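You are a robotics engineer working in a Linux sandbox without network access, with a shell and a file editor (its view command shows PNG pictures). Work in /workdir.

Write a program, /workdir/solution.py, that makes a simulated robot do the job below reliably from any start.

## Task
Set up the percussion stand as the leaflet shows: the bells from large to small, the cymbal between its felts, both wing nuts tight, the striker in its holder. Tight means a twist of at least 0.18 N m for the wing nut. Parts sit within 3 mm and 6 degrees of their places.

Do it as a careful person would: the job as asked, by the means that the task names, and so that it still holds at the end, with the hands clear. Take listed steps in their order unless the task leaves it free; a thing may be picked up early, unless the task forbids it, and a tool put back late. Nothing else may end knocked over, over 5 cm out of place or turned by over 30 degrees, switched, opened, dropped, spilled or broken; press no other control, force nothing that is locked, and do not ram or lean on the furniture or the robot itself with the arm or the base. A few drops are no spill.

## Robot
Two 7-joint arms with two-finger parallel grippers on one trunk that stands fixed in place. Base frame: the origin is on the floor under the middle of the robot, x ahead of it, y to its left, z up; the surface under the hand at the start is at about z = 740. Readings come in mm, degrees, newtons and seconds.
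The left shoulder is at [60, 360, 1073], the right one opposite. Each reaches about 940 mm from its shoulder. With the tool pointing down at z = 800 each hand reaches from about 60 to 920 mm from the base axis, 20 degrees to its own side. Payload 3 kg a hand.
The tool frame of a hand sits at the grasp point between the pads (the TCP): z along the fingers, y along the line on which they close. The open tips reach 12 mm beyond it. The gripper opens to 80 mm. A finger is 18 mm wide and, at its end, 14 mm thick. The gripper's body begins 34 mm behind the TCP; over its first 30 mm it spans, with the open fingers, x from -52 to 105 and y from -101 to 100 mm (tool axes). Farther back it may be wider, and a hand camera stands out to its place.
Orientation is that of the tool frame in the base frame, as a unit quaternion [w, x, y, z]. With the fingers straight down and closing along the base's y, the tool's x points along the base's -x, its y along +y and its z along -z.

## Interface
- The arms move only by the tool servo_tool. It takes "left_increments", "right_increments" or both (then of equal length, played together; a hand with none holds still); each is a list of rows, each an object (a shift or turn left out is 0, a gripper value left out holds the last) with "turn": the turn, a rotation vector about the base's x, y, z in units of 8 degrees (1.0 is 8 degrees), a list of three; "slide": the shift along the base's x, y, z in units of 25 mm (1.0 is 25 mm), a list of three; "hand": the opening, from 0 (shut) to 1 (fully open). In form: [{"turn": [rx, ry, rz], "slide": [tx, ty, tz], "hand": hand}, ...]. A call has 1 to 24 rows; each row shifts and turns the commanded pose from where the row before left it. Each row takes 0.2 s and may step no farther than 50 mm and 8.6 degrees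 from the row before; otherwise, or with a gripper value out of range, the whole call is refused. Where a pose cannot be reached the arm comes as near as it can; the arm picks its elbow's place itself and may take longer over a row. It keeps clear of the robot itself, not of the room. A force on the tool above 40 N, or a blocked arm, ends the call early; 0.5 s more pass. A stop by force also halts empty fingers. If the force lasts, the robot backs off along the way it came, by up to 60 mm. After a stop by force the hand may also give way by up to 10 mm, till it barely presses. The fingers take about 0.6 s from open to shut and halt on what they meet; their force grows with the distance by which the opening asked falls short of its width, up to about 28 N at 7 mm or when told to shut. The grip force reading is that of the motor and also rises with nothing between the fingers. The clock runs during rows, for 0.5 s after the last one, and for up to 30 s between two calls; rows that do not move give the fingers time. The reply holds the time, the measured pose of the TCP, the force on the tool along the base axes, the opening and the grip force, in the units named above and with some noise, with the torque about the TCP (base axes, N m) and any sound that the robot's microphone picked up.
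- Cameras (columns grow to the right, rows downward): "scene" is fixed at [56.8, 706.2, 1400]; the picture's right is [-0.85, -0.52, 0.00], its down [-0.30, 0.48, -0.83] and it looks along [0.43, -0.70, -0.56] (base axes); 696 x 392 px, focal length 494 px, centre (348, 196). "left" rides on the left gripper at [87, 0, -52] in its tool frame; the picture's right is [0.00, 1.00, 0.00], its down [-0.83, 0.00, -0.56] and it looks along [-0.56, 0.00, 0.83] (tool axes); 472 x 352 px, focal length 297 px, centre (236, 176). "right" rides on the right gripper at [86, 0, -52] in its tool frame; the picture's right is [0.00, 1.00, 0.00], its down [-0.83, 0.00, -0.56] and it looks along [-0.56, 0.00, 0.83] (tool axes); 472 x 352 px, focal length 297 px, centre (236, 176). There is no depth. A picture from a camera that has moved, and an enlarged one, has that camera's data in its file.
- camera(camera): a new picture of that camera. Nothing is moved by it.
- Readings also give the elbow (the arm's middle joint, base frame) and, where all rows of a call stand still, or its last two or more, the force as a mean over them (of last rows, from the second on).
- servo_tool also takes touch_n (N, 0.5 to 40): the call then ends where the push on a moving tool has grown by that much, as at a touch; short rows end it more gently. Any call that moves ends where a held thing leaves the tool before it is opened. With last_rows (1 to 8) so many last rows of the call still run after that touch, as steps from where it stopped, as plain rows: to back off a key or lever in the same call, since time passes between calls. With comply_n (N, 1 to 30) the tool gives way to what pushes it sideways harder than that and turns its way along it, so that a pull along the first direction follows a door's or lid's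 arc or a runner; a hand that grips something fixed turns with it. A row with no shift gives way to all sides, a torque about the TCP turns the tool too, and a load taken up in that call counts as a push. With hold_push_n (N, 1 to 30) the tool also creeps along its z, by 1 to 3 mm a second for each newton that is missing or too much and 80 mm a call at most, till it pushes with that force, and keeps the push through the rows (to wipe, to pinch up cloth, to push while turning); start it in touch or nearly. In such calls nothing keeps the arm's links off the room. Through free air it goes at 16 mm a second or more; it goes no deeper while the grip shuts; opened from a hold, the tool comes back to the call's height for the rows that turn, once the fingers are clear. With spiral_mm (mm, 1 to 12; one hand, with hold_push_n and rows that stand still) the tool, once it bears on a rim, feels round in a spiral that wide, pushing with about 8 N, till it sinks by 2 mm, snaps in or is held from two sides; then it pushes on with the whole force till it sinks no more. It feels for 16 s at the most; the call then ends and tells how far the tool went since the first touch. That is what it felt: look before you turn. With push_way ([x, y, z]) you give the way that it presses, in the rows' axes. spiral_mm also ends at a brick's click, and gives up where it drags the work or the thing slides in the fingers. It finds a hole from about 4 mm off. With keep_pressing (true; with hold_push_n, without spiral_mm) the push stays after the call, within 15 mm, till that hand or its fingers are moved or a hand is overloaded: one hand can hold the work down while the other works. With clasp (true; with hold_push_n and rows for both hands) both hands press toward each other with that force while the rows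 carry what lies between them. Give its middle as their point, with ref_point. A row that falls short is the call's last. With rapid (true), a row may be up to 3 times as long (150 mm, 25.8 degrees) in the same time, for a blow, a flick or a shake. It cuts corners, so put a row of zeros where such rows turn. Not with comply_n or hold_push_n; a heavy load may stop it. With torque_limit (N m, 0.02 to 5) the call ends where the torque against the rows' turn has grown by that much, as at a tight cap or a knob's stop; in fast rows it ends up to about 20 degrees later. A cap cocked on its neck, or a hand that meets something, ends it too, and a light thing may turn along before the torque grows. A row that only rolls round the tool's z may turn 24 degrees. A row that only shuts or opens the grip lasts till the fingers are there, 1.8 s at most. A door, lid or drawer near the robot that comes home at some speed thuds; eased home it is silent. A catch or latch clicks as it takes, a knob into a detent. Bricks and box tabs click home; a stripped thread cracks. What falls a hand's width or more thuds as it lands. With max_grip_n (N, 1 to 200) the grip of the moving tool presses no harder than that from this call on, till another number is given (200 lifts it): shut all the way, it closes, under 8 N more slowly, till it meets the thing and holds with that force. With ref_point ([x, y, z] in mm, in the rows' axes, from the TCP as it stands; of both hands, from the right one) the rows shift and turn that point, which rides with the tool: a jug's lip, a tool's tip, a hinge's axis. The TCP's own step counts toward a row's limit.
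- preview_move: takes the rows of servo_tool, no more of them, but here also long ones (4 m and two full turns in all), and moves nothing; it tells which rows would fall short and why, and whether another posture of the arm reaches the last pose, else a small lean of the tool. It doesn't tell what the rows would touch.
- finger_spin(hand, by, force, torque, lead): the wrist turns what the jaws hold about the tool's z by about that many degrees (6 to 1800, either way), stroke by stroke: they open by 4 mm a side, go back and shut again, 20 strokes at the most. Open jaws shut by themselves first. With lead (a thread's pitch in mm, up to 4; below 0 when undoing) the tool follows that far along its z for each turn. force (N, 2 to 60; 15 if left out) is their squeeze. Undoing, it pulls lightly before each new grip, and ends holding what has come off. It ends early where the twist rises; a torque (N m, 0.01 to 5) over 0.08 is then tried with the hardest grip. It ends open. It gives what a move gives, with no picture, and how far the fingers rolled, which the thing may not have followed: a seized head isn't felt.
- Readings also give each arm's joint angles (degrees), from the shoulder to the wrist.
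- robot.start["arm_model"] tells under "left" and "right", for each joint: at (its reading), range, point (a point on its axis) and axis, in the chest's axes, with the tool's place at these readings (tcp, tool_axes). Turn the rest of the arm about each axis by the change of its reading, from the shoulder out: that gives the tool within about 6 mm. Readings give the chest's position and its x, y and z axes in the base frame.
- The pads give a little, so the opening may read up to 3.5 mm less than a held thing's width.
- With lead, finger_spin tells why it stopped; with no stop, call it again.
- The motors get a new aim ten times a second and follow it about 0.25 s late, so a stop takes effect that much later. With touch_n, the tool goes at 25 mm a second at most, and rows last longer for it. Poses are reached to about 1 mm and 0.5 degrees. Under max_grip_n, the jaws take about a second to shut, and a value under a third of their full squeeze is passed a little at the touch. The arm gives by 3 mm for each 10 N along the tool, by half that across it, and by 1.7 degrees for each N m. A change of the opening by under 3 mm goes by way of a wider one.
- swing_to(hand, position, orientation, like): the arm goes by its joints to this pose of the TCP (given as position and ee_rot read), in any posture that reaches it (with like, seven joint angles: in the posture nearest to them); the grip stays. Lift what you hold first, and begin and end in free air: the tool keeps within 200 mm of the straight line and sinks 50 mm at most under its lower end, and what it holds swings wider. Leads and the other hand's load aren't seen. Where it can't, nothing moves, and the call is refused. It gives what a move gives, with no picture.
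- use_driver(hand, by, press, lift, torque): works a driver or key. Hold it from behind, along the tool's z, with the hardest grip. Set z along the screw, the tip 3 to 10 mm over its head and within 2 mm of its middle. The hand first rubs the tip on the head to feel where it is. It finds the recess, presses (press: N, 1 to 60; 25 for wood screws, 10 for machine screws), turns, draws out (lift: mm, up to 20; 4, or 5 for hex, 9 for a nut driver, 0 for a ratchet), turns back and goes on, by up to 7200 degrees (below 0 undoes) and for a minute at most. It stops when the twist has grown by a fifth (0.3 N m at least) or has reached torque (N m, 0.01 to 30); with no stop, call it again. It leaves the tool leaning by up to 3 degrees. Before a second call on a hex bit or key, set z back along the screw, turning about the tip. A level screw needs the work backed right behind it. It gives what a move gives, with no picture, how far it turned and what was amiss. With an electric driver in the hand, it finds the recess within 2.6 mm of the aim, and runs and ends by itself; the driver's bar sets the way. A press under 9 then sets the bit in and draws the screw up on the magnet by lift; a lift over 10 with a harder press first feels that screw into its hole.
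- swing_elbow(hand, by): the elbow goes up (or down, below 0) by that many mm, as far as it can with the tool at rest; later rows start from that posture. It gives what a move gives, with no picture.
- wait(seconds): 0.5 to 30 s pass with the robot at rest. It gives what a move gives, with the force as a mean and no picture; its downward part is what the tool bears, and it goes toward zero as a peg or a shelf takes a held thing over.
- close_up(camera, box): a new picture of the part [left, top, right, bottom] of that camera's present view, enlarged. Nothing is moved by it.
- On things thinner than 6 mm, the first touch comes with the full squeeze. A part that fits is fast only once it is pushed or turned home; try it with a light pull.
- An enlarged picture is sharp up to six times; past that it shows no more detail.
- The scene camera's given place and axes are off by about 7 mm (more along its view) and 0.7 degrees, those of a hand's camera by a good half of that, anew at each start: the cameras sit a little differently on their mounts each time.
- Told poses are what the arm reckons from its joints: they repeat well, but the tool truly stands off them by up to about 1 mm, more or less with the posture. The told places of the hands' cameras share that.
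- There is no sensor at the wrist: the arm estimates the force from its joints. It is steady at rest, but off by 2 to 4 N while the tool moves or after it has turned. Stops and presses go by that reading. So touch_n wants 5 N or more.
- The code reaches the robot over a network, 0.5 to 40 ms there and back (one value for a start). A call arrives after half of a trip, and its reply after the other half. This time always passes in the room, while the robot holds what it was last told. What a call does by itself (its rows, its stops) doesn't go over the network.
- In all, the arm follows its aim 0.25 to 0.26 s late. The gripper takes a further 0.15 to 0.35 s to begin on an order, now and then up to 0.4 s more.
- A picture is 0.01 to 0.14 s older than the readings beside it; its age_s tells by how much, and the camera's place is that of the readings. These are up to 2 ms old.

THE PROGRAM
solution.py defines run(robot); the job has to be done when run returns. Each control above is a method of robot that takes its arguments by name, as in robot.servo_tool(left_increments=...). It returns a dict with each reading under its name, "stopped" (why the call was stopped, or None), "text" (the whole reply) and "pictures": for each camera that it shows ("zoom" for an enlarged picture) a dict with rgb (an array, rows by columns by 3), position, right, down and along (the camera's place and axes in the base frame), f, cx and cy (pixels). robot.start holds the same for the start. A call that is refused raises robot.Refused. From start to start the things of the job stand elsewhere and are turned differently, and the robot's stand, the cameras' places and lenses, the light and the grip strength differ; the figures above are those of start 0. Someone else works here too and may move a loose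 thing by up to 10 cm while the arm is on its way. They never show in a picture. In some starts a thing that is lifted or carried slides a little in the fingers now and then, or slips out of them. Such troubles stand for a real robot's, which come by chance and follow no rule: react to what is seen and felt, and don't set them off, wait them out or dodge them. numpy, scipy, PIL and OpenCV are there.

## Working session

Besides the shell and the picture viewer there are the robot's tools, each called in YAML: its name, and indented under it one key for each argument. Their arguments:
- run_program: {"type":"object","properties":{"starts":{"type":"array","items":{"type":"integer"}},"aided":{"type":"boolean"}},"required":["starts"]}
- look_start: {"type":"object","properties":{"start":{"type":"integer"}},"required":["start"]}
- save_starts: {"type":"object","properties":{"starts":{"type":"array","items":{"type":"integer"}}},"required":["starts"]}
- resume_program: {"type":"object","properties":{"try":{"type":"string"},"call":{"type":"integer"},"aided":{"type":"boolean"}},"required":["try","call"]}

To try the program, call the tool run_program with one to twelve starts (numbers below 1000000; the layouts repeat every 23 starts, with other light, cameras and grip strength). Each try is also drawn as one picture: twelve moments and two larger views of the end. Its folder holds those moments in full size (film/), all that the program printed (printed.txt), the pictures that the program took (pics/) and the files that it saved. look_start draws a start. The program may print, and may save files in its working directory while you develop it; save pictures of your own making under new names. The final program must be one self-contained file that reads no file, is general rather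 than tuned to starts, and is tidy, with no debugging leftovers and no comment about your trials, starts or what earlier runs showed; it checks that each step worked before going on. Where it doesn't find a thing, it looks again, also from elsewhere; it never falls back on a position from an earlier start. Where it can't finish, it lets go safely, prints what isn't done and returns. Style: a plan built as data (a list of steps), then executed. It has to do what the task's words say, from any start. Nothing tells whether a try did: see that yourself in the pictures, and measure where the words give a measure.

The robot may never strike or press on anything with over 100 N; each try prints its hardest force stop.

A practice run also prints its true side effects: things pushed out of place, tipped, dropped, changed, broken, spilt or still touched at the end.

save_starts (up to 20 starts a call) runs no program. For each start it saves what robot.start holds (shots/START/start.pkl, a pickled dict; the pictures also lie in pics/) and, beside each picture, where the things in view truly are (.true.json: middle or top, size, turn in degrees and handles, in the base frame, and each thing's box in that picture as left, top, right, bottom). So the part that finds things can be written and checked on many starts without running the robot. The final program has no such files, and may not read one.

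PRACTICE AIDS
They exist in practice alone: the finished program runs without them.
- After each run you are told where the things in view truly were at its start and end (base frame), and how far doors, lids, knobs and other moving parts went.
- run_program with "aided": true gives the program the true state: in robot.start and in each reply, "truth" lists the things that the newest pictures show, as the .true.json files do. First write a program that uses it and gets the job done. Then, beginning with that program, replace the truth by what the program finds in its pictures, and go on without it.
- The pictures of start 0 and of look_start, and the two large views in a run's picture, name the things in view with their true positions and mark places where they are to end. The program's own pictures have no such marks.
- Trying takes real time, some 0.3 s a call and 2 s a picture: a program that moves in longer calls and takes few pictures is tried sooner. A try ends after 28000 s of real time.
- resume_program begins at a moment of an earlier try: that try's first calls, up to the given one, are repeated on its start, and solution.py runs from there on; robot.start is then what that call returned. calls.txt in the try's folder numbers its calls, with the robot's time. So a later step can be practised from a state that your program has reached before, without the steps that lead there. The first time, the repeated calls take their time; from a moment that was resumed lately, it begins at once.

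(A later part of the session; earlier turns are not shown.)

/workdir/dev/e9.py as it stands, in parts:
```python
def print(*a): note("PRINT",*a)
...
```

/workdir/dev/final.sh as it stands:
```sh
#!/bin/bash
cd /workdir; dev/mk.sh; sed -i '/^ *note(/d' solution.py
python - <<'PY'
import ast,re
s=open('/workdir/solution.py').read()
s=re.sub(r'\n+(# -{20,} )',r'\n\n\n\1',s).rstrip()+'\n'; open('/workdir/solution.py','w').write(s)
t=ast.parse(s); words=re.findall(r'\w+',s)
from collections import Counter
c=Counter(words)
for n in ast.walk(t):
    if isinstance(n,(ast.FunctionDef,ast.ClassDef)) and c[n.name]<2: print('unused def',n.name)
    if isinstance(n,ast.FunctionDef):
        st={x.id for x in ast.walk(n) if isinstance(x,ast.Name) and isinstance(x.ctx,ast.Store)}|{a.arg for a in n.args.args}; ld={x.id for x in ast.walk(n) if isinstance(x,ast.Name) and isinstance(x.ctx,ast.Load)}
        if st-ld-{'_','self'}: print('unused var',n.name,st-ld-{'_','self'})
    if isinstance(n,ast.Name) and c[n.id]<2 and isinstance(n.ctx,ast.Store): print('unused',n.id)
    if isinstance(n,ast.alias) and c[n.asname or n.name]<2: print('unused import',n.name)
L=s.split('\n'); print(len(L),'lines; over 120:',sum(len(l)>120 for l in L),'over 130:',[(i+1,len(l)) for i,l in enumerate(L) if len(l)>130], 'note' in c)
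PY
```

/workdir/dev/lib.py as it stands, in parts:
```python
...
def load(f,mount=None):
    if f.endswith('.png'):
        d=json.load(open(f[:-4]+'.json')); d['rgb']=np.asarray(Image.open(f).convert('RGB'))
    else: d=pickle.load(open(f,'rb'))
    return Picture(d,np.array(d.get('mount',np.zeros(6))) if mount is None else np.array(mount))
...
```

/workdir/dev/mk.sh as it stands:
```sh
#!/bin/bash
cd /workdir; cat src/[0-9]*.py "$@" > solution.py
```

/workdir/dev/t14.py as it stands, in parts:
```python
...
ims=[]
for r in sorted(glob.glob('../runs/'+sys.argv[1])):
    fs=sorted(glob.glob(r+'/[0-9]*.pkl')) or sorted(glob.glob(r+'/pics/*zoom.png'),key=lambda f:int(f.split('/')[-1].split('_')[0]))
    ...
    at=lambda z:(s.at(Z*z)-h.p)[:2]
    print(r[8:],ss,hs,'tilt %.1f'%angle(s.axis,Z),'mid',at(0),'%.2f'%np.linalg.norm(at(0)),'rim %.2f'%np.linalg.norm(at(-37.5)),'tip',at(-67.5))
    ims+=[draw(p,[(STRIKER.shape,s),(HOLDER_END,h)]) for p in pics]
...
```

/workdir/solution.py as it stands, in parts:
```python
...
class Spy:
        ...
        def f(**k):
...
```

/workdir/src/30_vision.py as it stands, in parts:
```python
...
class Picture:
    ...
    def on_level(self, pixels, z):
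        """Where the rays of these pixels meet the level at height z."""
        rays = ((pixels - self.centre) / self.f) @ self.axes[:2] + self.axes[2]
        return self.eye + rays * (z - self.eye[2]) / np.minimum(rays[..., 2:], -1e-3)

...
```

resume_program:
  try: "034_start6083"
  call: 738
  aided: true

```text
start 6083: the program ran to its end; ended at 1796 s after 675 calls; force stops 0; side effects: none; picture: runs/037_start6083/film.png
truly, at the start (base frame, mm): bell spacer middle [472.0, 54.0, 758.0], turned 57.0 degrees; cup bell middle [565.0, 285.0, 757.0], turned 90.0 degrees; bell spacer middle [403.0, -37.0, 750.0], turned -2.0 degrees; cup bell middle [470.0, 195.0, 757.0], turned 90.0 degrees; bell spacer middle [419.0, 60.0, 758.0], turned 24.0 degrees; cup bell middle [660.0, 285.0, 757.0], turned 90.0 degrees; bell spacer middle [403.0, -97.0, 747.0], turned -67.0 degrees; cup bell middle [460.0, 293.0, 757.0], turned 28.0 degrees; bell spacer middle [631.0, 191.0, 758.0], turned 174.0 degrees; cup bell middle [560.0, 205.0, 757.0], turned 90.0 degrees; seat washer middle [540.0, -170.0, 754.0], turned 90.0 degrees; cymbal sleeve middle [572.0, 55.0, 760.0], turned 161.0 degrees; cymbal felt middle [465.0, -175.0, 754.0], turned 90.0 degrees; china cymbal middle [660.0, -202.0, 760.0], turned 90.0 degrees; cymbal felt middle [449.0, -240.0, 754.0], turned 32.0 degrees; bell striker middle [714.0, 217.0, 820.0], turned 90.0 degrees
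truly, at the end (base frame, mm): cup bell middle [641.0, 95.0, 776.0], turned 3.0 degrees; cup bell middle [641.0, 96.0, 798.0], turned 90.0 degrees; bell striker middle [638.0, 153.0, 830.0], turned -134.0 degrees; band t-shirt middle [546.0, 469.0, 771.0], its own corners (two of the hem, then the upper outer ends) [[646.0, 415.0, 746.0], [545.0, 526.0, 745.0], [547.0, 515.0, 762.0], [582.0, 388.0, 745.0]], the middle of its top edge [476.0, 495.0, 751.0], 21% lying open; shirt basket middle [550.0, 480.0, 770.0], turned -90.0 degrees
```

```bash
cd /workdir; cp final_v4.py solution.py; grep "RES\|CRASH" runs/037_start6083/log.txt | cut -c1-120; cd dev; python - <<'E'
import re
s=open('t14.py').read()
s=s.replace("for r in sorted(glob.glob('../runs/'+sys.argv[1])):","for l in [l for l in open('../runs/037_start6083/log.txt') if 'RESS' in l]:\n    r='../runs/037_start6083'")
s=s.replace("fs[-2:]","[f for f in fs if int(f[-8:-4])<=int(l.split()[1])][-2:]").replace("print(r[8:],ss,hs,","print(l.split()[3:5],")
open('t15.py','w').write(s)
E
python t15.py | sort
```

```text
# 5 RES start 3.20 [([641.0, -29.0, 815.0], 4)]
# 18 RES cured 0.12 [([640.0, -30.0, 814.0], 0)]
# 30 RES 90 0 0.15 [([640.0, -29.0, 814.0], 0)] [([641.0, 95.0, 776.0], 0)]
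# 41 RES 180 0 0.09 [([640.0, -29.0, 814.0], 0)] [([641.0, 95.0, 776.0], 0)]
# 52 RES 270 0 0.15 [([641.0, -28.0, 814.0], 0)] [([641.0, 95.0, 776.0], 0)]
# 63 RES 45 0 0.18 [([641.0, -29.0, 814.0], 0)] [([641.0, 95.0, 776.0], 0)]
# 75 RES 135 0 0.11 [([640.0, -29.0, 814.0], 0)] [([641.0, 95.0, 776.0], 0)]
# 86 RES 225 0 0.12 [([641.0, -30.0, 814.0], 0)] [([641.0, 95.0, 776.0], 0)]
# 97 RES 315 0 0.12 [([642.0, -30.0, 814.0], 0)] [([641.0, 95.0, 776.0], 0)]
# 109 RES 0 0 0.11 [([641.0, -30.0, 814.0], 0)] [([641.0, 95.0, 776.0], 0)]
# 147 RESS 0.50 0.70 [([643.0, 151.0, 830.0], 2)]
# 173 RESS 0 1.30 [([643.0, 151.0, 830.0], 2)]
# 198 RESS 0.60 0.20 [([643.0, 151.0, 830.0], 3)]
# 227 RESS 0.50 0.70 [([640.0, 153.0, 830.0], 0)]
# 256 RESS 0 1.30 [([639.0, 154.0, 830.0], 3)]
# 289 RESS 0.60 0.20 [([638.0, 153.0, 830.0], 4)]
# 320 RESS 0.50 0.70 [([638.0, 153.0, 830.0], 3)]
# 347 RESS 0 1.30 [([638.0, 153.0, 830.0], 3)]
# 373 RESS 0.60 0.20 [([639.0, 153.0, 830.0], 3)]
# 402 RESS 0.50 0.70 [([638.0, 153.0, 830.0], 3)]
# 437 RESS 0 1.30 [([638.0, 153.0, 830.0], 3)]
# 471 RESS 0.60 0.20 [([638.0, 152.0, 830.0], 3)]
# 509 RESS 0.50 0.70 [([639.0, 152.0, 830.0], 3)]
# 539 RESS 0 1.30 [([638.0, 152.0, 830.0], 4)]
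# 564 RESS 0.60 0.20 [([639.0, 153.0, 830.0], 3)]
# 591 RESS 0.50 0.70 [([638.0, 153.0, 830.0], 3)]
# 618 RESS 0 1.30 [([639.0, 153.0, 830.0], 3)]
# 652 RESS 0.60 0.20 [([638.0, 153.0, 830.0], 3)]
['0', '1.30'] tilt 2.0 mid [ 2.33 -1.26] 2.65 rim 1.42 tip [0.63 0.43]
['0', '1.30'] tilt 2.0 mid [-5.65 -2.34] 6.11 rim 6.13 tip [-4.56 -4.38]
['0', '1.30'] tilt 2.7 mid [-1.88  1.36] 2.32 rim 0.56 tip [ 0.82 -0.34]
['0', '1.30'] tilt 3.1 mid [-2.38  0.32] 2.40 rim 0.41 tip [1.24 0.05]
['0', '1.30'] tilt 3.3 mid [-2.93  0.18] 2.93 rim 0.76 tip [ 0.97 -0.2 ]
['0', '1.30'] tilt 3.4 mid [-2.71  0.13] 2.71 rim 0.53 tip [1.24 0.12]
['0.50', '0.70'] tilt 0.4 mid [-0.18 -0.09] 0.20 rim 0.11 tip [ 0.26 -0.09]
['0.50', '0.70'] tilt 1.9 mid [ 1.92 -1.34] 2.34 rim 1.10 tip [ 0.1  -0.04]
['0.50', '0.70'] tilt 2.8 mid [-2.46 -0.41] 2.50 rim 0.72 tip [0.7  0.58]
['0.50', '0.70'] tilt 3.2 mid [-2.59  0.4 ] 2.62 rim 0.54 tip [ 1.11 -0.45]
['0.50', '0.70'] tilt 3.2 mid [-2.62  0.32] 2.64 rim 0.55 tip [ 1.12 -0.34]
['0.50', '0.70'] tilt 3.5 mid [-2.97  0.1 ] 2.97 rim 0.70 tip [1.13 0.02]
['0.60', '0.20'] tilt 1.5 mid [-8.63  0.4 ] 8.64 rim 9.62 tip [-10.41   0.01]
['0.60', '0.20'] tilt 2.7 mid [ 2.56 -1.57] 3.00 rim 1.26 tip [0.04 0.38]
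['0.60', '0.20'] tilt 2.8 mid [-2.49  0.58] 2.56 rim 0.79 tip [ 0.58 -0.62]
['0.60', '0.20'] tilt 3.3 mid [-2.28  0.72] 2.39 rim 0.38 tip [ 1.21 -0.88]
['0.60', '0.20'] tilt 3.4 mid [-2.89  0.06] 2.89 rim 0.64 tip [ 1.16 -0.09]
['0.60', '0.20'] tilt 3.4 mid [-2.92  0.21] 2.93 rim 0.72 tip [ 1.04 -0.21]
```

```bash
cd /workdir; dev/final.sh; cp solution.py final_v5.py; md5sum solution.py; diff final_v4.py final_v5.py; (cd dev; timeout 300 python dry.py "[0]"); python -c "
print([23*(1000+40*i)+l for i,l in enumerate((19,7,11,22,9,1,3,14,18,20))])"
```

```text
unused def __matmul__
unused def __str__
1743 lines; over 120: 0 over 130: [] True
a9b991b33fbd0fa13b8c5e911698ce1c  solution.py
266c266,268
<     *(Step("slide_down", kind, CYMBAL_ROD, over_sleeve=True) for kind in (FELT, CYMBAL, FELT)),
---
>     Step("slide_down", FELT, CYMBAL_ROD, over_sleeve=True),
>     Step("bed_in", CYMBAL, CYMBAL_ROD, over_sleeve=True),
>     Step("slide_down", FELT, CYMBAL_ROD, over_sleeve=True),
1375a1378
> LODGED = 2  # degrees; a cymbal that leans more does not rest on its felt
1606a1610,1619
>     def bed_in(self, step):
>         """Lowers the cymbal onto its felt. One that has lodged askew is first eased toward its high side."""
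>         hand = self.hand
>         pose = hand.pose @ self.held.pose
>         if angle(pose.axis, Z) > LODGED / 2:
>             place = pose.p - unit(pose.axis * [1, 1, 0]) + Z
>             self.glide(holding_upright(self.held, place, hand.yaw(hand.aim)), step=0.5)
>             hand.settle(self.held.pose.p, place)
>         self.slide_down(step)
> 
1698c1711
<         for _ in range(ATTEMPTS):
---
>         for count in range(ATTEMPTS):
1708c1721,1722
<             if home and (worked or step.kind is not NUT):
---
>             lodged = home and step.kind is CYMBAL and angle(found.pose.axis, Z) > (LODGED if count < 3 else 5)
>             if home and not lodged and (worked or step.kind is not NUT):
0 18 27s 558 find1 cal13 sv1111111 | R L R L
[23019, 23927, 24851, 25782, 26689, 27601, 28523, 29454, 30378, 31300]
```

run_program:
  starts: [23019,23927,24851,25782,26689,27601,28523,29454,30378,31300]

```text
start 23019: the program ran to its end; ended at 686 s after 544 calls; force stops 0; side effects: none; picture: runs/038_start23019/film.png
truly, at the start (base frame, mm): bell spacer middle [349.0, 441.0, 747.0], turned -88.0 degrees; cup bell middle [530.0, 445.0, 757.0], turned 59.0 degrees; bell spacer middle [352.0, 103.0, 747.0], turned -73.0 degrees; cup bell middle [420.0, 345.0, 757.0], turned 90.0 degrees; bell spacer middle [385.0, 61.0, 758.0], turned 150.0 degrees; cup bell middle [610.0, 435.0, 757.0], turned 90.0 degrees; bell spacer middle [476.0, 304.0, 758.0], turned 63.0 degrees; cup bell middle [420.0, 435.0, 757.0], turned 90.0 degrees; bell spacer middle [354.0, -20.0, 750.0], turned 98.0 degrees; cup bell middle [510.0, 355.0, 757.0], turned 90.0 degrees; seat washer middle [490.0, -20.0, 754.0], turned 90.0 degrees; cymbal sleeve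 middle [395.0, -129.0, 760.0], turned 112.0 degrees; cymbal felt middle [415.0, -25.0, 754.0], turned 90.0 degrees; china cymbal middle [610.0, -52.0, 760.0], turned 90.0 degrees; cymbal felt middle [415.0, -90.0, 754.0], turned 90.0 degrees; bell striker middle [664.0, 367.0, 820.0], turned 90.0 degrees
truly, at the end (base frame, mm): bell spacer middle [349.0, 441.0, 747.0], turned -88.0 degrees; cup bell middle [590.0, 245.0, 776.0], turned -5.0 degrees; cup bell middle [590.0, 245.0, 799.0], turned 120.0 degrees; cup bell middle [590.0, 245.0, 821.0], turned 15.0 degrees; cup bell middle [420.0, 435.0, 757.0], turned 90.0 degrees; bell spacer middle [354.0, -20.0, 750.0], turned 98.0 degrees; cup bell middle [510.0, 355.0, 757.0], turned 90.0 degrees; seat washer middle [490.0, -20.0, 754.0], turned 90.0 degrees; cymbal sleeve middle [395.0, -129.0, 760.0], turned 112.0 degrees; cymbal felt middle [415.0, -25.0, 754.0], turned 90.0 degrees; china cymbal middle [610.0, -52.0, 760.0], turned 90.0 degrees; cymbal felt middle [415.0, -90.0, 754.0], turned 90.0 degrees; bell striker middle [664.0, 367.0, 820.0], turned 90.0 degrees; wing nut middle [485.0, 230.0, 759.0], turned 110.0 degrees; wing nut middle [502.0, 131.0, 759.0], turned 125.0 degrees; band t-shirt middle [496.0, 619.0, 771.0], its own corners (two of the hem, then the upper outer ends) [[596.0, 565.0, 746.0], [495.0, 676.0, 745.0], [497.0, 665.0, 762.0], [532.0, 538.0, 745.0]], the middle of its top edge [426.0, 645.0, 751.0], 21% lying open
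Setback: the fingers missed the spacer.
Setback: the spacer is no longer where it was.
Setback: the spacer is no longer where it was.
Setback: the spacer is no longer where it was.
Setback: the spacer is no longer where it was.
Setback: the spacer is no longer where it was.
Setback: the spacer is no longer where it was.
Stopped: it failed again and again.
Not done: spacer on the bell rod; 43 mm bell on the bell rod; spacer on the bell rod; 38 mm bell on the bell rod; wing nut on the bell rod; seat washer on the cymbal rod; sleeve on the cymbal rod; felt on the cymbal rod; cymbal on the cymbal rod; felt on the cymbal rod; wing nut on the cymbal rod; striker on the holder

start 23927: the program ran to its end; ended at 1235 s after 849 calls; force stops 0; side effects: none; picture: runs/038_start23927/film.png
truly, at the start (base frame, mm): bell spacer middle [327.0, 67.0, 758.0], turned 158.0 degrees; cup bell middle [465.0, 285.0, 757.0], turned 90.0 degrees; bell spacer middle [303.0, -216.0, 747.0], turned 77.0 degrees; cup bell middle [370.0, 195.0, 757.0], turned 90.0 degrees; bell spacer middle [396.0, -303.0, 750.0], turned -129.0 degrees; cup bell middle [560.0, 285.0, 757.0], turned 90.0 degrees; bell spacer middle [352.0, 134.0, 758.0], turned -109.0 degrees; cup bell middle [370.0, 285.0, 757.0], turned 90.0 degrees; bell spacer middle [399.0, -62.0, 758.0], turned -97.0 degrees; cup bell middle [460.0, 205.0, 757.0], turned 90.0 degrees; seat washer middle [440.0, -170.0, 754.0], turned 90.0 degrees; cymbal sleeve middle [432.0, -246.0, 760.0], turned 156.0 degrees; cymbal felt middle [374.0, -163.0, 754.0], turned -14.0 degrees; china cymbal middle [560.0, -202.0, 760.0], turned 90.0 degrees; cymbal felt middle [365.0, -240.0, 754.0], turned 90.0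 degrees; bell striker middle [614.0, 217.0, 820.0], turned 90.0 degrees
truly, at the end (base frame, mm): bell spacer middle [540.0, 96.0, 817.0], turned 138.0 degrees; cup bell middle [539.0, 96.0, 776.0], turned 34.0 degrees; cup bell middle [539.0, 96.0, 799.0], turned 73.0 degrees; cup bell middle [539.0, 97.0, 821.0], turned -3.0 degrees; bell spacer middle [539.0, 97.0, 773.0], turned -143.0 degrees; cup bell middle [540.0, 97.0, 843.0], turned 42.0 degrees; bell spacer middle [540.0, 97.0, 795.0], turned -117.0 degrees; cup bell middle [539.0, 97.0, 866.0], turned 70.0 degrees; china cymbal middle [539.0, -28.0, 814.0], turned 82.0 degrees; cymbal felt middle [539.0, -27.0, 832.0], turned 81.0 degrees; bell striker middle [542.0, 154.0, 830.0], turned 81.0 degrees; wing nut middle [539.0, -28.0, 848.0], turned -145.0 degrees; wing nut middle [539.0, 97.0, 886.0], turned 148.0 degrees; band t-shirt middle [446.0, 470.0, 771.0], its own corners (two of the hem, then the upper outer ends) [[546.0, 416.0, 746.0], [445.0, 526.0, 745.0], [447.0, 515.0, 762.0], [481.0, 388.0, 745.0]], the middle of its top edge [376.0, 495.0, 751.0], 21% lying open; shirt basket middle [450.0, 480.0, 770.0], turned -90.0 degrees; white fader cap middle [590.0, -652.0, 747.0], turned -115.0 degrees
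The stand is set up.

start 24851: the program ran to its end; ended at 1375 s after 912 calls; force stops 0; side effects: none; picture: runs/038_start24851/film.png
truly, at the start (base frame, mm): bell spacer middle [472.0, 54.0, 758.0], turned 57.0 degrees; cup bell middle [565.0, 285.0, 757.0], turned 90.0 degrees; bell spacer middle [403.0, -37.0, 750.0], turned -2.0 degrees; cup bell middle [470.0, 195.0, 757.0], turned 90.0 degrees; bell spacer middle [419.0, 60.0, 758.0], turned 24.0 degrees; cup bell middle [660.0, 285.0, 757.0], turned 90.0 degrees; bell spacer middle [403.0, -96.0, 747.0], turned -67.0 degrees; cup bell middle [460.0, 293.0, 757.0], turned 28.0 degrees; bell spacer middle [631.0, 191.0, 758.0], turned 174.0 degrees; cup bell middle [560.0, 205.0, 757.0], turned 90.0 degrees; seat washer middle [540.0, -170.0, 754.0], turned 90.0 degrees; cymbal sleeve middle [572.0, 55.0, 760.0], turned 161.0 degrees; cymbal felt middle [465.0, -175.0, 754.0], turned 90.0 degrees; china cymbal middle [660.0, -202.0, 760.0], turned 90.0 degrees; cymbal felt middle [449.0, -240.0, 754.0], turned 32.0 degrees; bell striker middle [714.0, 217.0, 820.0], turned 90.0 degrees
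truly, at the end (base frame, mm): bell spacer middle [640.0, 95.0, 795.0], turned 52.0 degrees; cup bell middle [640.0, 95.0, 776.0], turned 3.0 degrees; bell spacer middle [640.0, 94.0, 840.0], turned -22.0 degrees; cup bell middle [640.0, 94.0, 798.0], turned 83.0 degrees; bell spacer middle [640.0, 95.0, 817.0], turned 25.0 degrees; cup bell middle [640.0, 94.0, 821.0], turned -10.0 degrees; bell spacer middle [640.0, 94.0, 862.0], turned -102.0 degrees; cup bell middle [640.0, 95.0, 843.0], turned -42.0 degrees; bell spacer middle [640.0, 95.0, 773.0], turned -93.0 degrees; cup bell middle [640.0, 95.0, 866.0], turned 94.0 degrees; cymbal sleeve middle [640.0, -30.0, 824.0], turned -165.0 degrees; china cymbal middle [640.0, -29.0, 814.0], turned 107.0 degrees; cymbal felt middle [640.0, -30.0, 831.0], turned 41.0 degrees; bell striker middle [642.0, 150.0, 830.0], turned 80.0 degrees; wing nut middle [640.0, -30.0, 848.0], turned -154.0 degrees; wing nut middle [640.0, 95.0, 886.0], turned -178.0 degrees
The stand is set up.

start 25782: the program ran to its end; ended at 1405 s after 992 calls; force stops 0; side effects: none; picture: runs/038_start25782/film.png
truly, at the start (base frame, mm): bell spacer middle [477.0, 212.0, 758.0], turned 70.0 degrees; cup bell middle [615.0, 435.0, 757.0], turned 90.0 degrees; bell spacer middle [570.0, 230.0, 758.0], turned -56.0 degrees; cup bell middle [520.0, 345.0, 757.0], turned 90.0 degrees; bell spacer middle [600.0, 52.0, 758.0], turned 27.0 degrees; cup bell middle [710.0, 435.0, 757.0], turned 90.0 degrees; bell spacer middle [540.0, 37.0, 758.0], turned 4.0 degrees; cup bell middle [520.0, 435.0, 757.0], turned 90.0 degrees; bell spacer middle [453.0, -96.0, 750.0], turned -4.0 degrees; cup bell middle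 [610.0, 355.0, 757.0], turned 90.0 degrees; seat washer middle [590.0, -20.0, 754.0], turned 90.0 degrees; cymbal sleeve middle [482.0, 138.0, 760.0], turned -128.0 degrees; cymbal felt middle [535.0, -9.0, 754.0], turned -170.0 degrees; china cymbal middle [710.0, -52.0, 760.0], turned 90.0 degrees; cymbal felt middle [515.0, -90.0, 754.0], turned 90.0 degrees; bell striker middle [764.0, 367.0, 820.0], turned 90.0 degrees
truly, at the end (base frame, mm): cup bell middle [691.0, 245.0, 776.0], turned 18.0 degrees; cup bell middle [691.0, 245.0, 799.0], turned 116.0 degrees; cup bell middle [691.0, 245.0, 821.0], turned 10.0 degrees; cup bell middle [691.0, 245.0, 843.0], turned 24.0 degrees; cup bell middle [692.0, 245.0, 866.0], turned 78.0 degrees; china cymbal middle [691.0, 119.0, 814.0], turned 65.0 degrees; cymbal felt middle [690.0, 120.0, 831.0], turned 64.0 degrees; bell striker middle [693.0, 302.0, 830.0], turned 90.0 degrees; wing nut middle [690.0, 120.0, 848.0], turned 8.0 degrees; wing nut middle [691.0, 245.0, 886.0], turned 162.0 degrees; band t-shirt middle [596.0, 619.0, 771.0], its own corners (two of the hem, then the upper outer ends) [[696.0, 565.0, 746.0], [595.0, 676.0, 745.0], [597.0, 665.0, 762.0], [632.0, 538.0, 745.0]], the middle of its top edge [526.0, 645.0, 751.0], 21% lying open; shirt basket middle [600.0, 630.0, 770.0], turned -90.0 degrees
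The stand is set up.

start 26689: the program ran to its end; ended at 1345 s after 908 calls; force stops 0; side effects: none; picture: runs/038_start26689/film.png
truly, at the start (base frame, mm): bell spacer middle [480.0, 133.0, 758.0], turned 0.0 degrees; cup bell middle [608.0, 299.0, 757.0], turned -150.0 degrees; bell spacer middle [766.0, -28.0, 758.0], turned 90.0 degrees; cup bell middle [520.0, 195.0, 757.0], turned 90.0 degrees; bell spacer middle [479.0, 36.0, 758.0], turned -136.0 degrees; cup bell middle [710.0, 285.0, 757.0], turned 90.0 degrees; bell spacer middle [558.0, -46.0, 758.0], turned -6.0 degrees; cup bell middle [520.0, 285.0, 757.0], turned 90.0 degrees; bell spacer middle [770.0, -73.0, 758.0], turned 158.0 degrees; cup bell middle [610.0, 205.0, 757.0], turned 90.0 degrees; seat washer middle [590.0, -170.0, 754.0], turned 90.0 degrees; cymbal sleeve middle [599.0, -230.0, 760.0], turned 88.0 degrees; cymbal felt middle [515.0, -175.0, 754.0], turned 90.0 degrees; china cymbal middle [710.0, -202.0, 760.0], turned 90.0 degrees; cymbal felt middle [515.0, -240.0, 754.0], turned 90.0 degrees; bell striker middle [764.0, 217.0, 820.0], turned 90.0 degrees
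truly, at the end (base frame, mm): bell spacer middle [690.0, 95.0, 840.0], turned 2.0 degrees; cup bell middle [689.0, 96.0, 776.0], turned 127.0 degrees; bell spacer middle [690.0, 96.0, 773.0], turned 95.0 degrees; cup bell middle [689.0, 96.0, 798.0], turned 74.0 degrees; bell spacer middle [689.0, 96.0, 862.0], turned -133.0 degrees; cup bell middle [689.0, 96.0, 821.0], turned -3.0 degrees; bell spacer middle [690.0, 96.0, 817.0], turned -8.0 degrees; cup bell middle [690.0, 95.0, 843.0], turned 19.0 degrees; bell spacer middle [690.0, 96.0, 795.0], turned 171.0 degrees; cup bell middle [690.0, 96.0, 866.0], turned 81.0 degrees; china cymbal middle [691.0, -29.0, 814.0], turned 103.0 degrees; cymbal felt middle [691.0, -30.0, 831.0], turned 95.0 degrees; bell striker middle [692.0, 152.0, 830.0], turned 80.0 degrees; wing nut middle [690.0, -29.0, 848.0], turned -47.0 degrees; wing nut middle [689.0, 96.0, 886.0], turned 153.0 degrees; band t-shirt middle [596.0, 470.0, 771.0], its own corners (two of the hem, then the upper outer ends) [[696.0, 416.0, 746.0], [595.0, 526.0, 745.0], [597.0, 515.0, 762.0], [631.0, 388.0, 745.0]], the middle of its top edge [526.0, 495.0, 751.0], 21% lying open
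The stand is set up.

start 27601: the program ran to its end; ended at 1244 s after 878 calls; force stops 0; side effects: none; picture: runs/038_start27601/film.png
truly, at the start (base frame, mm): bell spacer middle [502.0, -46.0, 758.0], turned 65.0 degrees; cup bell middle [515.0, 335.0, 757.0], turned 90.0 degrees; bell spacer middle [441.0, 113.0, 758.0], turned -29.0 degrees; cup bell middle [420.0, 245.0, 757.0], turned 90.0 degrees; bell spacer middle [368.0, -4.0, 758.0], turned -123.0 degrees; cup bell middle [599.0, 332.0, 757.0], turned 31.0 degrees; bell spacer middle [511.0, -175.0, 758.0], turned 147.0 degrees; cup bell middle [420.0, 335.0, 757.0], turned 90.0 degrees; bell spacer middle [430.0, 75.0, 758.0], turned -111.0 degrees; cup bell middle [510.0, 255.0, 757.0], turned 90.0 degrees; seat washer middle [490.0, -120.0, 754.0], turned 90.0 degrees; cymbal sleeve middle [519.0, 210.0, 760.0], turned -7.0 degrees; cymbal felt middle [415.0, -125.0, 754.0], turned 90.0 degrees; china cymbal middle [610.0, -152.0, 760.0], turned 90.0 degrees; cymbal felt middle [415.0, -190.0, 754.0], turned 90.0 degrees; bell striker middle [664.0, 267.0, 820.0], turned 90.0 degrees
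truly, at the end (base frame, mm): cup bell middle [591.0, 145.0, 776.0], turned 10.0 degrees; cup bell middle [591.0, 145.0, 799.0], turned 128.0 degrees; cup bell middle [591.0, 145.0, 821.0], turned -68.0 degrees; cup bell middle [591.0, 145.0, 843.0], turned 17.0 degrees; cup bell middle [592.0, 145.0, 866.0], turned 110.0 degrees; cymbal sleeve middle [591.0, 20.0, 824.0], turned -11.0 degrees; china cymbal middle [591.0, 20.0, 814.0], turned 102.0 degrees; cymbal felt middle [591.0, 20.0, 831.0], turned 92.0 degrees; bell striker middle [594.0, 200.0, 830.0], turned 80.0 degrees; wing nut middle [591.0, 20.0, 848.0], turned -47.0 degrees; wing nut middle [591.0, 145.0, 886.0], turned -2.0 degrees; band t-shirt middle [496.0, 520.0, 771.0], its own corners (two of the hem, then the upper outer ends) [[596.0, 466.0, 746.0], [495.0, 576.0, 745.0], [497.0, 565.0, 762.0], [531.0, 438.0, 745.0]], the middle of its top edge [426.0, 545.0, 751.0], 21% lying open; shirt basket middle [500.0, 530.0, 770.0], turned -90.0 degrees; white fader cap middle [640.0, -602.0, 747.0], turned -115.0 degrees
Setback: the 53 mm bell is no longer where it was.
Setback: no hand gets at the wing nut.
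The stand is set up.

start 28523: the program ran to its end; ended at 1300 s after 908 calls; force stops 0; side effects: none; picture: runs/038_start28523/film.png
truly, at the start (base frame, mm): bell spacer middle [545.0, 182.0, 758.0], turned -178.0 degrees; cup bell middle [615.0, 385.0, 757.0], turned 90.0 degrees; bell spacer middle [471.0, 385.0, 758.0], turned 38.0 degrees; cup bell middle [520.0, 295.0, 757.0], turned 90.0 degrees; bell spacer middle [477.0, 57.0, 758.0], turned -111.0 degrees; cup bell middle [710.0, 385.0, 757.0], turned 90.0 degrees; bell spacer middle [512.0, 128.0, 758.0], turned 69.0 degrees; cup bell middle [520.0, 385.0, 757.0], turned 90.0 degrees; bell spacer middle [581.0, -186.0, 758.0], turned 114.0 degrees; cup bell middle [610.0, 305.0, 757.0], turned 90.0 degrees; seat washer middle [590.0, -70.0, 754.0], turned 90.0 degrees; cymbal sleeve middle [556.0, 13.0, 760.0], turned 66.0 degrees; cymbal felt middle [499.0, -74.0, 754.0], turned 11.0 degrees; china cymbal middle [710.0, -102.0, 760.0], turned 90.0 degrees; cymbal felt middle [515.0, -140.0, 754.0], turned 90.0 degrees; bell striker middle [764.0, 317.0, 820.0], turned 90.0 degrees
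truly, at the end (base frame, mm): cup bell middle [691.0, 196.0, 776.0], turned 18.0 degrees; bell spacer middle [691.0, 196.0, 840.0], turned 17.0 degrees; cup bell middle [691.0, 196.0, 798.0], turned 116.0 degrees; bell spacer middle [692.0, 196.0, 817.0], turned -95.0 degrees; cup bell middle [692.0, 196.0, 821.0], turned 2.0 degrees; cup bell middle [692.0, 196.0, 843.0], turned 30.0 degrees; cup bell middle [691.0, 197.0, 866.0], turned 83.0 degrees; cymbal sleeve middle [690.0, 70.0, 824.0], turned 33.0 degrees; china cymbal middle [691.0, 71.0, 814.0], turned 99.0 degrees; cymbal felt middle [690.0, 70.0, 831.0], turned 86.0 degrees; bell striker middle [693.0, 254.0, 830.0], turned 90.0 degrees; wing nut middle [691.0, 71.0, 848.0], turned -79.0 degrees; wing nut middle [691.0, 196.0, 886.0], turned -16.0 degrees; band t-shirt middle [596.0, 570.0, 771.0], its own corners (two of the hem, then the upper outer ends) [[696.0, 516.0, 746.0], [595.0, 626.0, 745.0], [597.0, 615.0, 762.0], [631.0, 488.0, 745.0]], the middle of its top edge [526.0, 595.0, 751.0], 21% lying open; shirt basket middle [600.0, 580.0, 770.0], turned -90.0 degrees
Setback: a move ended early (stopped in row 4 (left hand): the held thing left the tool; the commanded pose is now the measured one).
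Setback: the seat washer sits askew in the fingers.
The stand is set up.

start 29454: the program ran to its end; ended at 1419 s after 970 calls; force stops 0; side effects: none; picture: runs/038_start29454/film.png
truly, at the start (base frame, mm): bell spacer middle [506.0, -13.0, 750.0], turned -136.0 degrees; cup bell middle [654.0, 349.0, 757.0], turned -160.0 degrees; bell spacer middle [670.0, 196.0, 758.0], turned 96.0 degrees; cup bell middle [570.0, 245.0, 757.0], turned 90.0 degrees; bell spacer middle [622.0, -182.0, 758.0], turned 89.0 degrees; cup bell middle [760.0, 335.0, 757.0], turned 90.0 degrees; bell spacer middle [520.0, 37.0, 758.0], turned 101.0 degrees; cup bell middle [551.0, 325.0, 757.0], turned 48.0 degrees; bell spacer middle [506.0, 76.0, 750.0], turned -140.0 degrees; cup bell middle [660.0, 255.0, 757.0], turned 90.0 degrees; seat washer middle [640.0, -120.0, 754.0], turned 90.0 degrees; cymbal sleeve middle [574.0, 40.0, 760.0], turned -44.0 degrees; cymbal felt middle [565.0, -125.0, 754.0], turned 90.0 degrees; china cymbal middle [760.0, -152.0, 760.0], turned 90.0 degrees; cymbal felt middle [565.0, -190.0, 754.0], turned 90.0 degrees; bell striker middle [814.0, 267.0, 820.0], turned 90.0 degrees
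truly, at the end (base frame, mm): bell spacer middle [740.0, 146.0, 840.0], turned -134.0 degrees; cup bell middle [740.0, 146.0, 776.0], turned 99.0 degrees; bell spacer middle [740.0, 146.0, 773.0], turned 97.0 degrees; cup bell middle [740.0, 146.0, 798.0], turned 97.0 degrees; bell spacer middle [740.0, 146.0, 862.0], turned 92.0 degrees; cup bell middle [739.0, 146.0, 821.0], turned -4.0 degrees; bell spacer middle [740.0, 146.0, 817.0], turned 96.0 degrees; cup bell middle [740.0, 146.0, 843.0], turned -19.0 degrees; bell spacer middle [740.0, 146.0, 795.0], turned -117.0 degrees; cup bell middle [741.0, 146.0, 866.0], turned 75.0 degrees; seat washer middle [739.0, 21.0, 810.0], turned 81.0 degrees; cymbal sleeve middle [739.0, 21.0, 824.0], turned -54.0 degrees; cymbal felt middle [739.0, 21.0, 818.0], turned 92.0 degrees; china cymbal middle [740.0, 21.0, 814.0], turned 98.0 degrees; cymbal felt middle [739.0, 21.0, 831.0], turned 65.0 degrees; bell striker middle [742.0, 204.0, 830.0], turned 95.0 degrees
The stand is set up.

start 30378: the program ran to its end; ended at 1434 s after 950 calls; force stops 0; side effects: none; picture: runs/038_start30378/film.png
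truly, at the start (base frame, mm): bell spacer middle [307.0, 118.0, 750.0], turned 17.0 degrees; cup bell middle [465.0, 285.0, 757.0], turned 90.0 degrees; bell spacer middle [422.0, -87.0, 758.0], turned -178.0 degrees; cup bell middle [357.0, 189.0, 757.0], turned -72.0 degrees; cup bell middle [560.0, 285.0, 757.0], turned 90.0 degrees; bell spacer middle [408.0, 126.0, 758.0], turned -136.0 degrees; cup bell middle [370.0, 285.0, 757.0], turned 90.0 degrees; bell spacer middle [472.0, 25.0, 758.0], turned -72.0 degrees; cup bell middle [460.0, 205.0, 757.0], turned 90.0 degrees; seat washer middle [440.0, -170.0, 754.0], turned 90.0 degrees; cymbal sleeve middle [343.0, -54.0, 760.0], turned -121.0 degrees; cymbal felt middle [365.0, -175.0, 754.0], turned 90.0 degrees; china cymbal middle [560.0, -202.0, 760.0], turned 90.0 degrees; cymbal felt middle [347.0, -242.0, 754.0], turned -137.0 degrees; bell striker middle [614.0, 217.0, 820.0], turned 90.0 degrees; wing nut middle [435.0, 80.0, 759.0], turned 110.0 degrees
truly, at the end (base frame, mm): bell spacer middle [540.0, 94.0, 840.0], turned 17.0 degrees; cup bell middle [541.0, 94.0, 776.0], turned 3.0 degrees; bell spacer middle [540.0, 93.0, 817.0], turned -178.0 degrees; cup bell middle [540.0, 94.0, 798.0], turned -85.0 degrees; cup bell middle [541.0, 94.0, 821.0], turned -4.0 degrees; cup bell middle [540.0, 94.0, 843.0], turned 42.0 degrees; cup bell middle [541.0, 94.0, 866.0], turned 81.0 degrees; cymbal sleeve middle [539.0, -31.0, 824.0], turned -119.0 degrees; china cymbal middle [539.0, -31.0, 814.0], turned 73.0 degrees; cymbal felt middle [540.0, -31.0, 831.0], turned -157.0 degrees; bell striker middle [543.0, 150.0, 830.0], turned 80.0 degrees; wing nut middle [540.0, -31.0, 848.0], turned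 -126.0 degrees; wing nut middle [540.0, 94.0, 886.0], turned -30.0 degrees; band t-shirt middle [446.0, 469.0, 771.0], its own corners (two of the hem, then the upper outer ends) [[546.0, 415.0, 746.0], [445.0, 526.0, 745.0], [447.0, 515.0, 762.0], [482.0, 388.0, 745.0]], the middle of its top edge [376.0, 495.0, 751.0], 21% lying open; shirt basket middle [450.0, 480.0, 770.0], turned -90.0 degrees; white fader cap middle [590.0, -652.0, 747.0], turned -115.0 degrees
Setback: a move ended early (stopped in row 5 (left hand): the held thing left the tool; the commanded pose is now the measured one).
The stand is set up.

start 31300: the program ran to its end; ended at 1350 s after 916 calls; force stops 0; side effects: none; picture: runs/038_start31300/film.png
truly, at the start (base frame, mm): bell spacer middle [510.0, -25.0, 758.0], turned 65.0 degrees; cup bell middle [565.0, 285.0, 757.0], turned 90.0 degrees; bell spacer middle [548.0, -99.0, 758.0], turned -41.0 degrees; cup bell middle [470.0, 195.0, 757.0], turned 90.0 degrees; bell spacer middle [478.0, 124.0, 758.0], turned 4.0 degrees; cup bell middle [660.0, 285.0, 757.0], turned 90.0 degrees; bell spacer middle [509.0, 9.0, 758.0], turned -172.0 degrees; cup bell middle [470.0, 285.0, 757.0], turned 90.0 degrees; bell spacer middle [425.0, -13.0, 758.0], turned -154.0 degrees; cup bell middle [560.0, 205.0, 757.0], turned 90.0 degrees; seat washer middle [540.0, -170.0, 754.0], turned 90.0 degrees; cymbal sleeve middle [404.0, 116.0, 752.0], turned 17.0 degrees; cymbal felt middle [465.0, -175.0, 754.0], turned 90.0 degrees; china cymbal middle [660.0, -202.0, 760.0], turned 90.0 degrees; cymbal felt middle [465.0, -240.0, 754.0], turned 90.0 degrees; bell striker middle [714.0, 217.0, 820.0], turned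 90.0 degrees
truly, at the end (base frame, mm): bell spacer middle [640.0, 94.0, 817.0], turned 64.0 degrees; cup bell middle [640.0, 94.0, 776.0], turned 3.0 degrees; bell spacer middle [640.0, 94.0, 840.0], turned -42.0 degrees; cup bell middle [640.0, 94.0, 799.0], turned 101.0 degrees; bell spacer middle [640.0, 94.0, 795.0], turned 5.0 degrees; cup bell middle [640.0, 94.0, 821.0], turned -5.0 degrees; cup bell middle [640.0, 94.0, 843.0], turned 16.0 degrees; bell spacer middle [640.0, 93.0, 862.0], turned -148.0 degrees; cup bell middle [640.0, 93.0, 866.0], turned 122.0 degrees; cymbal sleeve middle [639.0, -31.0, 824.0], turned 6.0 degrees; china cymbal middle [640.0, -31.0, 814.0], turned 101.0 degrees; cymbal felt middle [639.0, -30.0, 831.0], turned 88.0 degrees; bell striker middle [641.0, 151.0, 830.0], turned 80.0 degrees; wing nut middle [639.0, -31.0, 848.0], turned -35.0 degrees; wing nut middle [640.0, 94.0, 886.0], turned -33.0 degrees; band t-shirt middle [546.0, 470.0, 771.0], its own corners (two of the hem, then the upper outer ends) [[646.0, 416.0, 746.0], [545.0, 526.0, 745.0], [547.0, 515.0, 762.0], [581.0, 388.0, 745.0]], the middle of its top edge [476.0, 495.0, 751.0], 21% lying open
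Setback: the spacer is no longer where it was.
The stand is set up.
```

```bash
cd /workdir/dev; python t14.py "038*" 2>/dev/null | cut -c1-110; python - <<'E'
from lib import *
R='../runs/038_start23019/pics/'
num=lambda f:int(f.split('/')[-1].split('_')[0])
fs=sorted(glob.glob(R+'*.png'),key=num)
out=[];skip=0
for f in fs:
    if num(f)<75: continue
    p=load(f); c=p.on_level(p.size/2,755)[:2].round().astype(int)
    if 'zoom' not in f: out.append(f'\nVIEW {num(f)} {f[-9:-4]} eye{p.eye.round().astype(int)}:'); skip=4
    elif skip: skip-=1
    else: out.append(f'{num(f)}({c[0]},{c[1]})'+('*' if p.eye[2]<1050 else ''))
print(' '.join(out))
E
```

```text
../runs/038_start23019 index can't contain negative values
038_start23927 [0.56, 0.62] [0.22, 0.67] tilt 2.9 mid [ 2.63 -0.02] 2.63 rim 0.75 tip [-0.78  0.29]
038_start24851 [0.56, 0.5] [0.69, 0.21] tilt 3.3 mid [ 2.82 -1.1 ] 3.03 rim 0.98 tip [-0.5   0.82]
038_start25782 [0.65, 0.63] [0.64, 0.61] tilt 1.9 mid [1.87 0.03] 1.87 rim 0.63 tip [-0.36  0.01]
038_start26689 [0.64, 0.59] [0.67, 0.51] tilt 3.0 mid [ 2.39 -0.82] 2.53 rim 0.63 tip [-0.98  0.03]
038_start27601 [0.67, 0.6] [0.62, 0.65] tilt 2.6 mid [ 2.63 -1.45] 3.01 rim 1.33 tip [0.08 0.18]
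038_start28523 [0.71, 0.52] [0.67, 0.22] tilt 1.4 mid [1.46 0.86] 1.70 rim 0.75 tip [-0.05  0.08]
038_start29454 [0.51, 0.69] [0.67, 0.35] tilt 1.6 mid [1.54 0.59] 1.65 rim 0.65 tip [-0.26  0.17]
038_start30378 [0.65, 0.59] [0.54, 0.62] tilt 2.3 mid [ 2.34 -1.42] 2.74 rim 1.26 tip [0.13 0.07]
038_start31300 [0.7, 0.64] [0.65, 0.55] tilt 0.6 mid [ 0.52 -0.39] 0.65 rim 0.83 tip [1.06 0.1 ]
78(667,92)* 81(622,223)* 85(568,177)* 88(642,145)* 
VIEW 94 _left eye[ 518  322 1181]: 99(403,444) 100(500,356) 102(381,440) 103(399,354) 105(512,465) 106(606,455) 108(666,364) 109(494,128) 111(381,98) 112(478,228) 113(381,478) 114(469,303) 116(381,56) 117(634,316) 118(649,351) 119(611,503) 121(547,317) 122(547,55) 123(567,127) 124(582,502) 126(576,490) 127(600,144) 128(622,34) 129(552,79) 130(581,218) 132(584,165) 135(344,104)* 139(351,441)* 
VIEW 145 right eye[ 522    9 1183]: 150(382,94) 151(382,-24) 152(394,-136) 153(405,-25) 154(383,-137) 155(413,-90) 157(397,-112) 158(615,-71) 159(483,-25) 160(548,68) 161(635,68) 163(542,290) 164(552,288) 165(479,-153) 166(382,41) 167(562,-129) 169(553,261) 170(529,-162) 171(627,39) 172(686,-11) 173(687,-157) 175(584,-157) 176(435,-156) 177(561,18) 178(542,192) 179(556,220) 180(458,195) 182(448,206) 183(429,263) 186(348,-20)* 194(473,305)* 197(478,305)* 
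VIEW 207 _left eye[ 518  321 1181]: 212(513,227) 217(515,233)* 221(519,233)* 225(580,237)* 229(702,246)* 230(833,250)* 240(782,245)* 246(525,439)* 249(525,439)* 255(546,485)* 256(586,578)* 260(701,246)* 261(867,253)* 262(1134,251)* 270(760,243)* 276(382,62)* 279(386,59)* 284(444,39)* 288(706,244)* 289(839,245)* 300(816,245)* 305(412,349)* 308(414,348)* 313(443,330)* 314(491,303)* 319(689,244)* 320(797,244)* 321(938,247)* 333(785,245)* 338(344,102)* 342(353,104)* 346(359,107)* 358(383,40)* 361(385,37)* 366(441,15)* 370(706,245)* 371(838,246)* 379(836,244)* 384(607,431)* 388(608,433)* 392(619,472)* 393(629,523)* 397(687,247)* 398(799,249)* 399(921,245)* 414(795,245)* 418(343,443)* 
VIEW 423 _left eye[ 519  322 1181]: 428(379,439) 429(379,478) 430(634,317) 431(547,317) 432(649,350) 433(550,54) 434(622,495) 435(580,490) 436(566,56) 437(562,155) 438(652,503) 439(551,126) 440(540,93) 441(577,36) 443(457,81) 446(344,441)* 450(343,442)* 
VIEW 455 _left eye[ 518  322 1180]: 460(380,440) 461(380,478) 462(634,316) 463(649,353) 464(610,502) 465(547,317) 466(548,55) 467(579,490) 468(542,78) 469(548,120) 470(545,99) 471(552,209) 472(559,198) 473(480,494) 475(651,504) 476(585,153) 477(585,170) 478(533,286) 481(344,441)* 485(343,443)* 
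VIEW 490 _left eye[ 517  321 1180]: 495(380,441) 496(380,480) 497(633,318) 498(614,53) 499(648,351) 500(546,317) 501(622,497) 502(548,56) 503(577,490) 504(543,101) 505(651,509) 506(536,84) 508(552,212) 509(560,165) 510(554,272) 511(593,165) 512(519,84) 513(380,399) 516(344,442)* 520(343,442)* 
VIEW 525 _left eye[ 518  321 1181]: 530(378,440) 531(378,479) 532(615,51) 533(634,317) 534(648,351) 535(609,500) 536(547,316) 537(626,500) 538(549,52) 540(543,128) 541(576,489) 542(543,71) 543(577,160) 544(652,505) 547(344,442)* 551(343,443)* 
VIEW 556 _left eye[ 517  321 1180]: 561(380,440) 562(380,478) 563(634,317) 564(609,504) 565(545,316) 566(648,350) 567(620,495) 568(552,53) 569(598,52) 570(581,500) 572(545,286) 573(551,187) 574(573,146) 575(652,506) 576(557,114) 577(623,127) 578(560,39) 581(345,442)* 585(343,442)*
```

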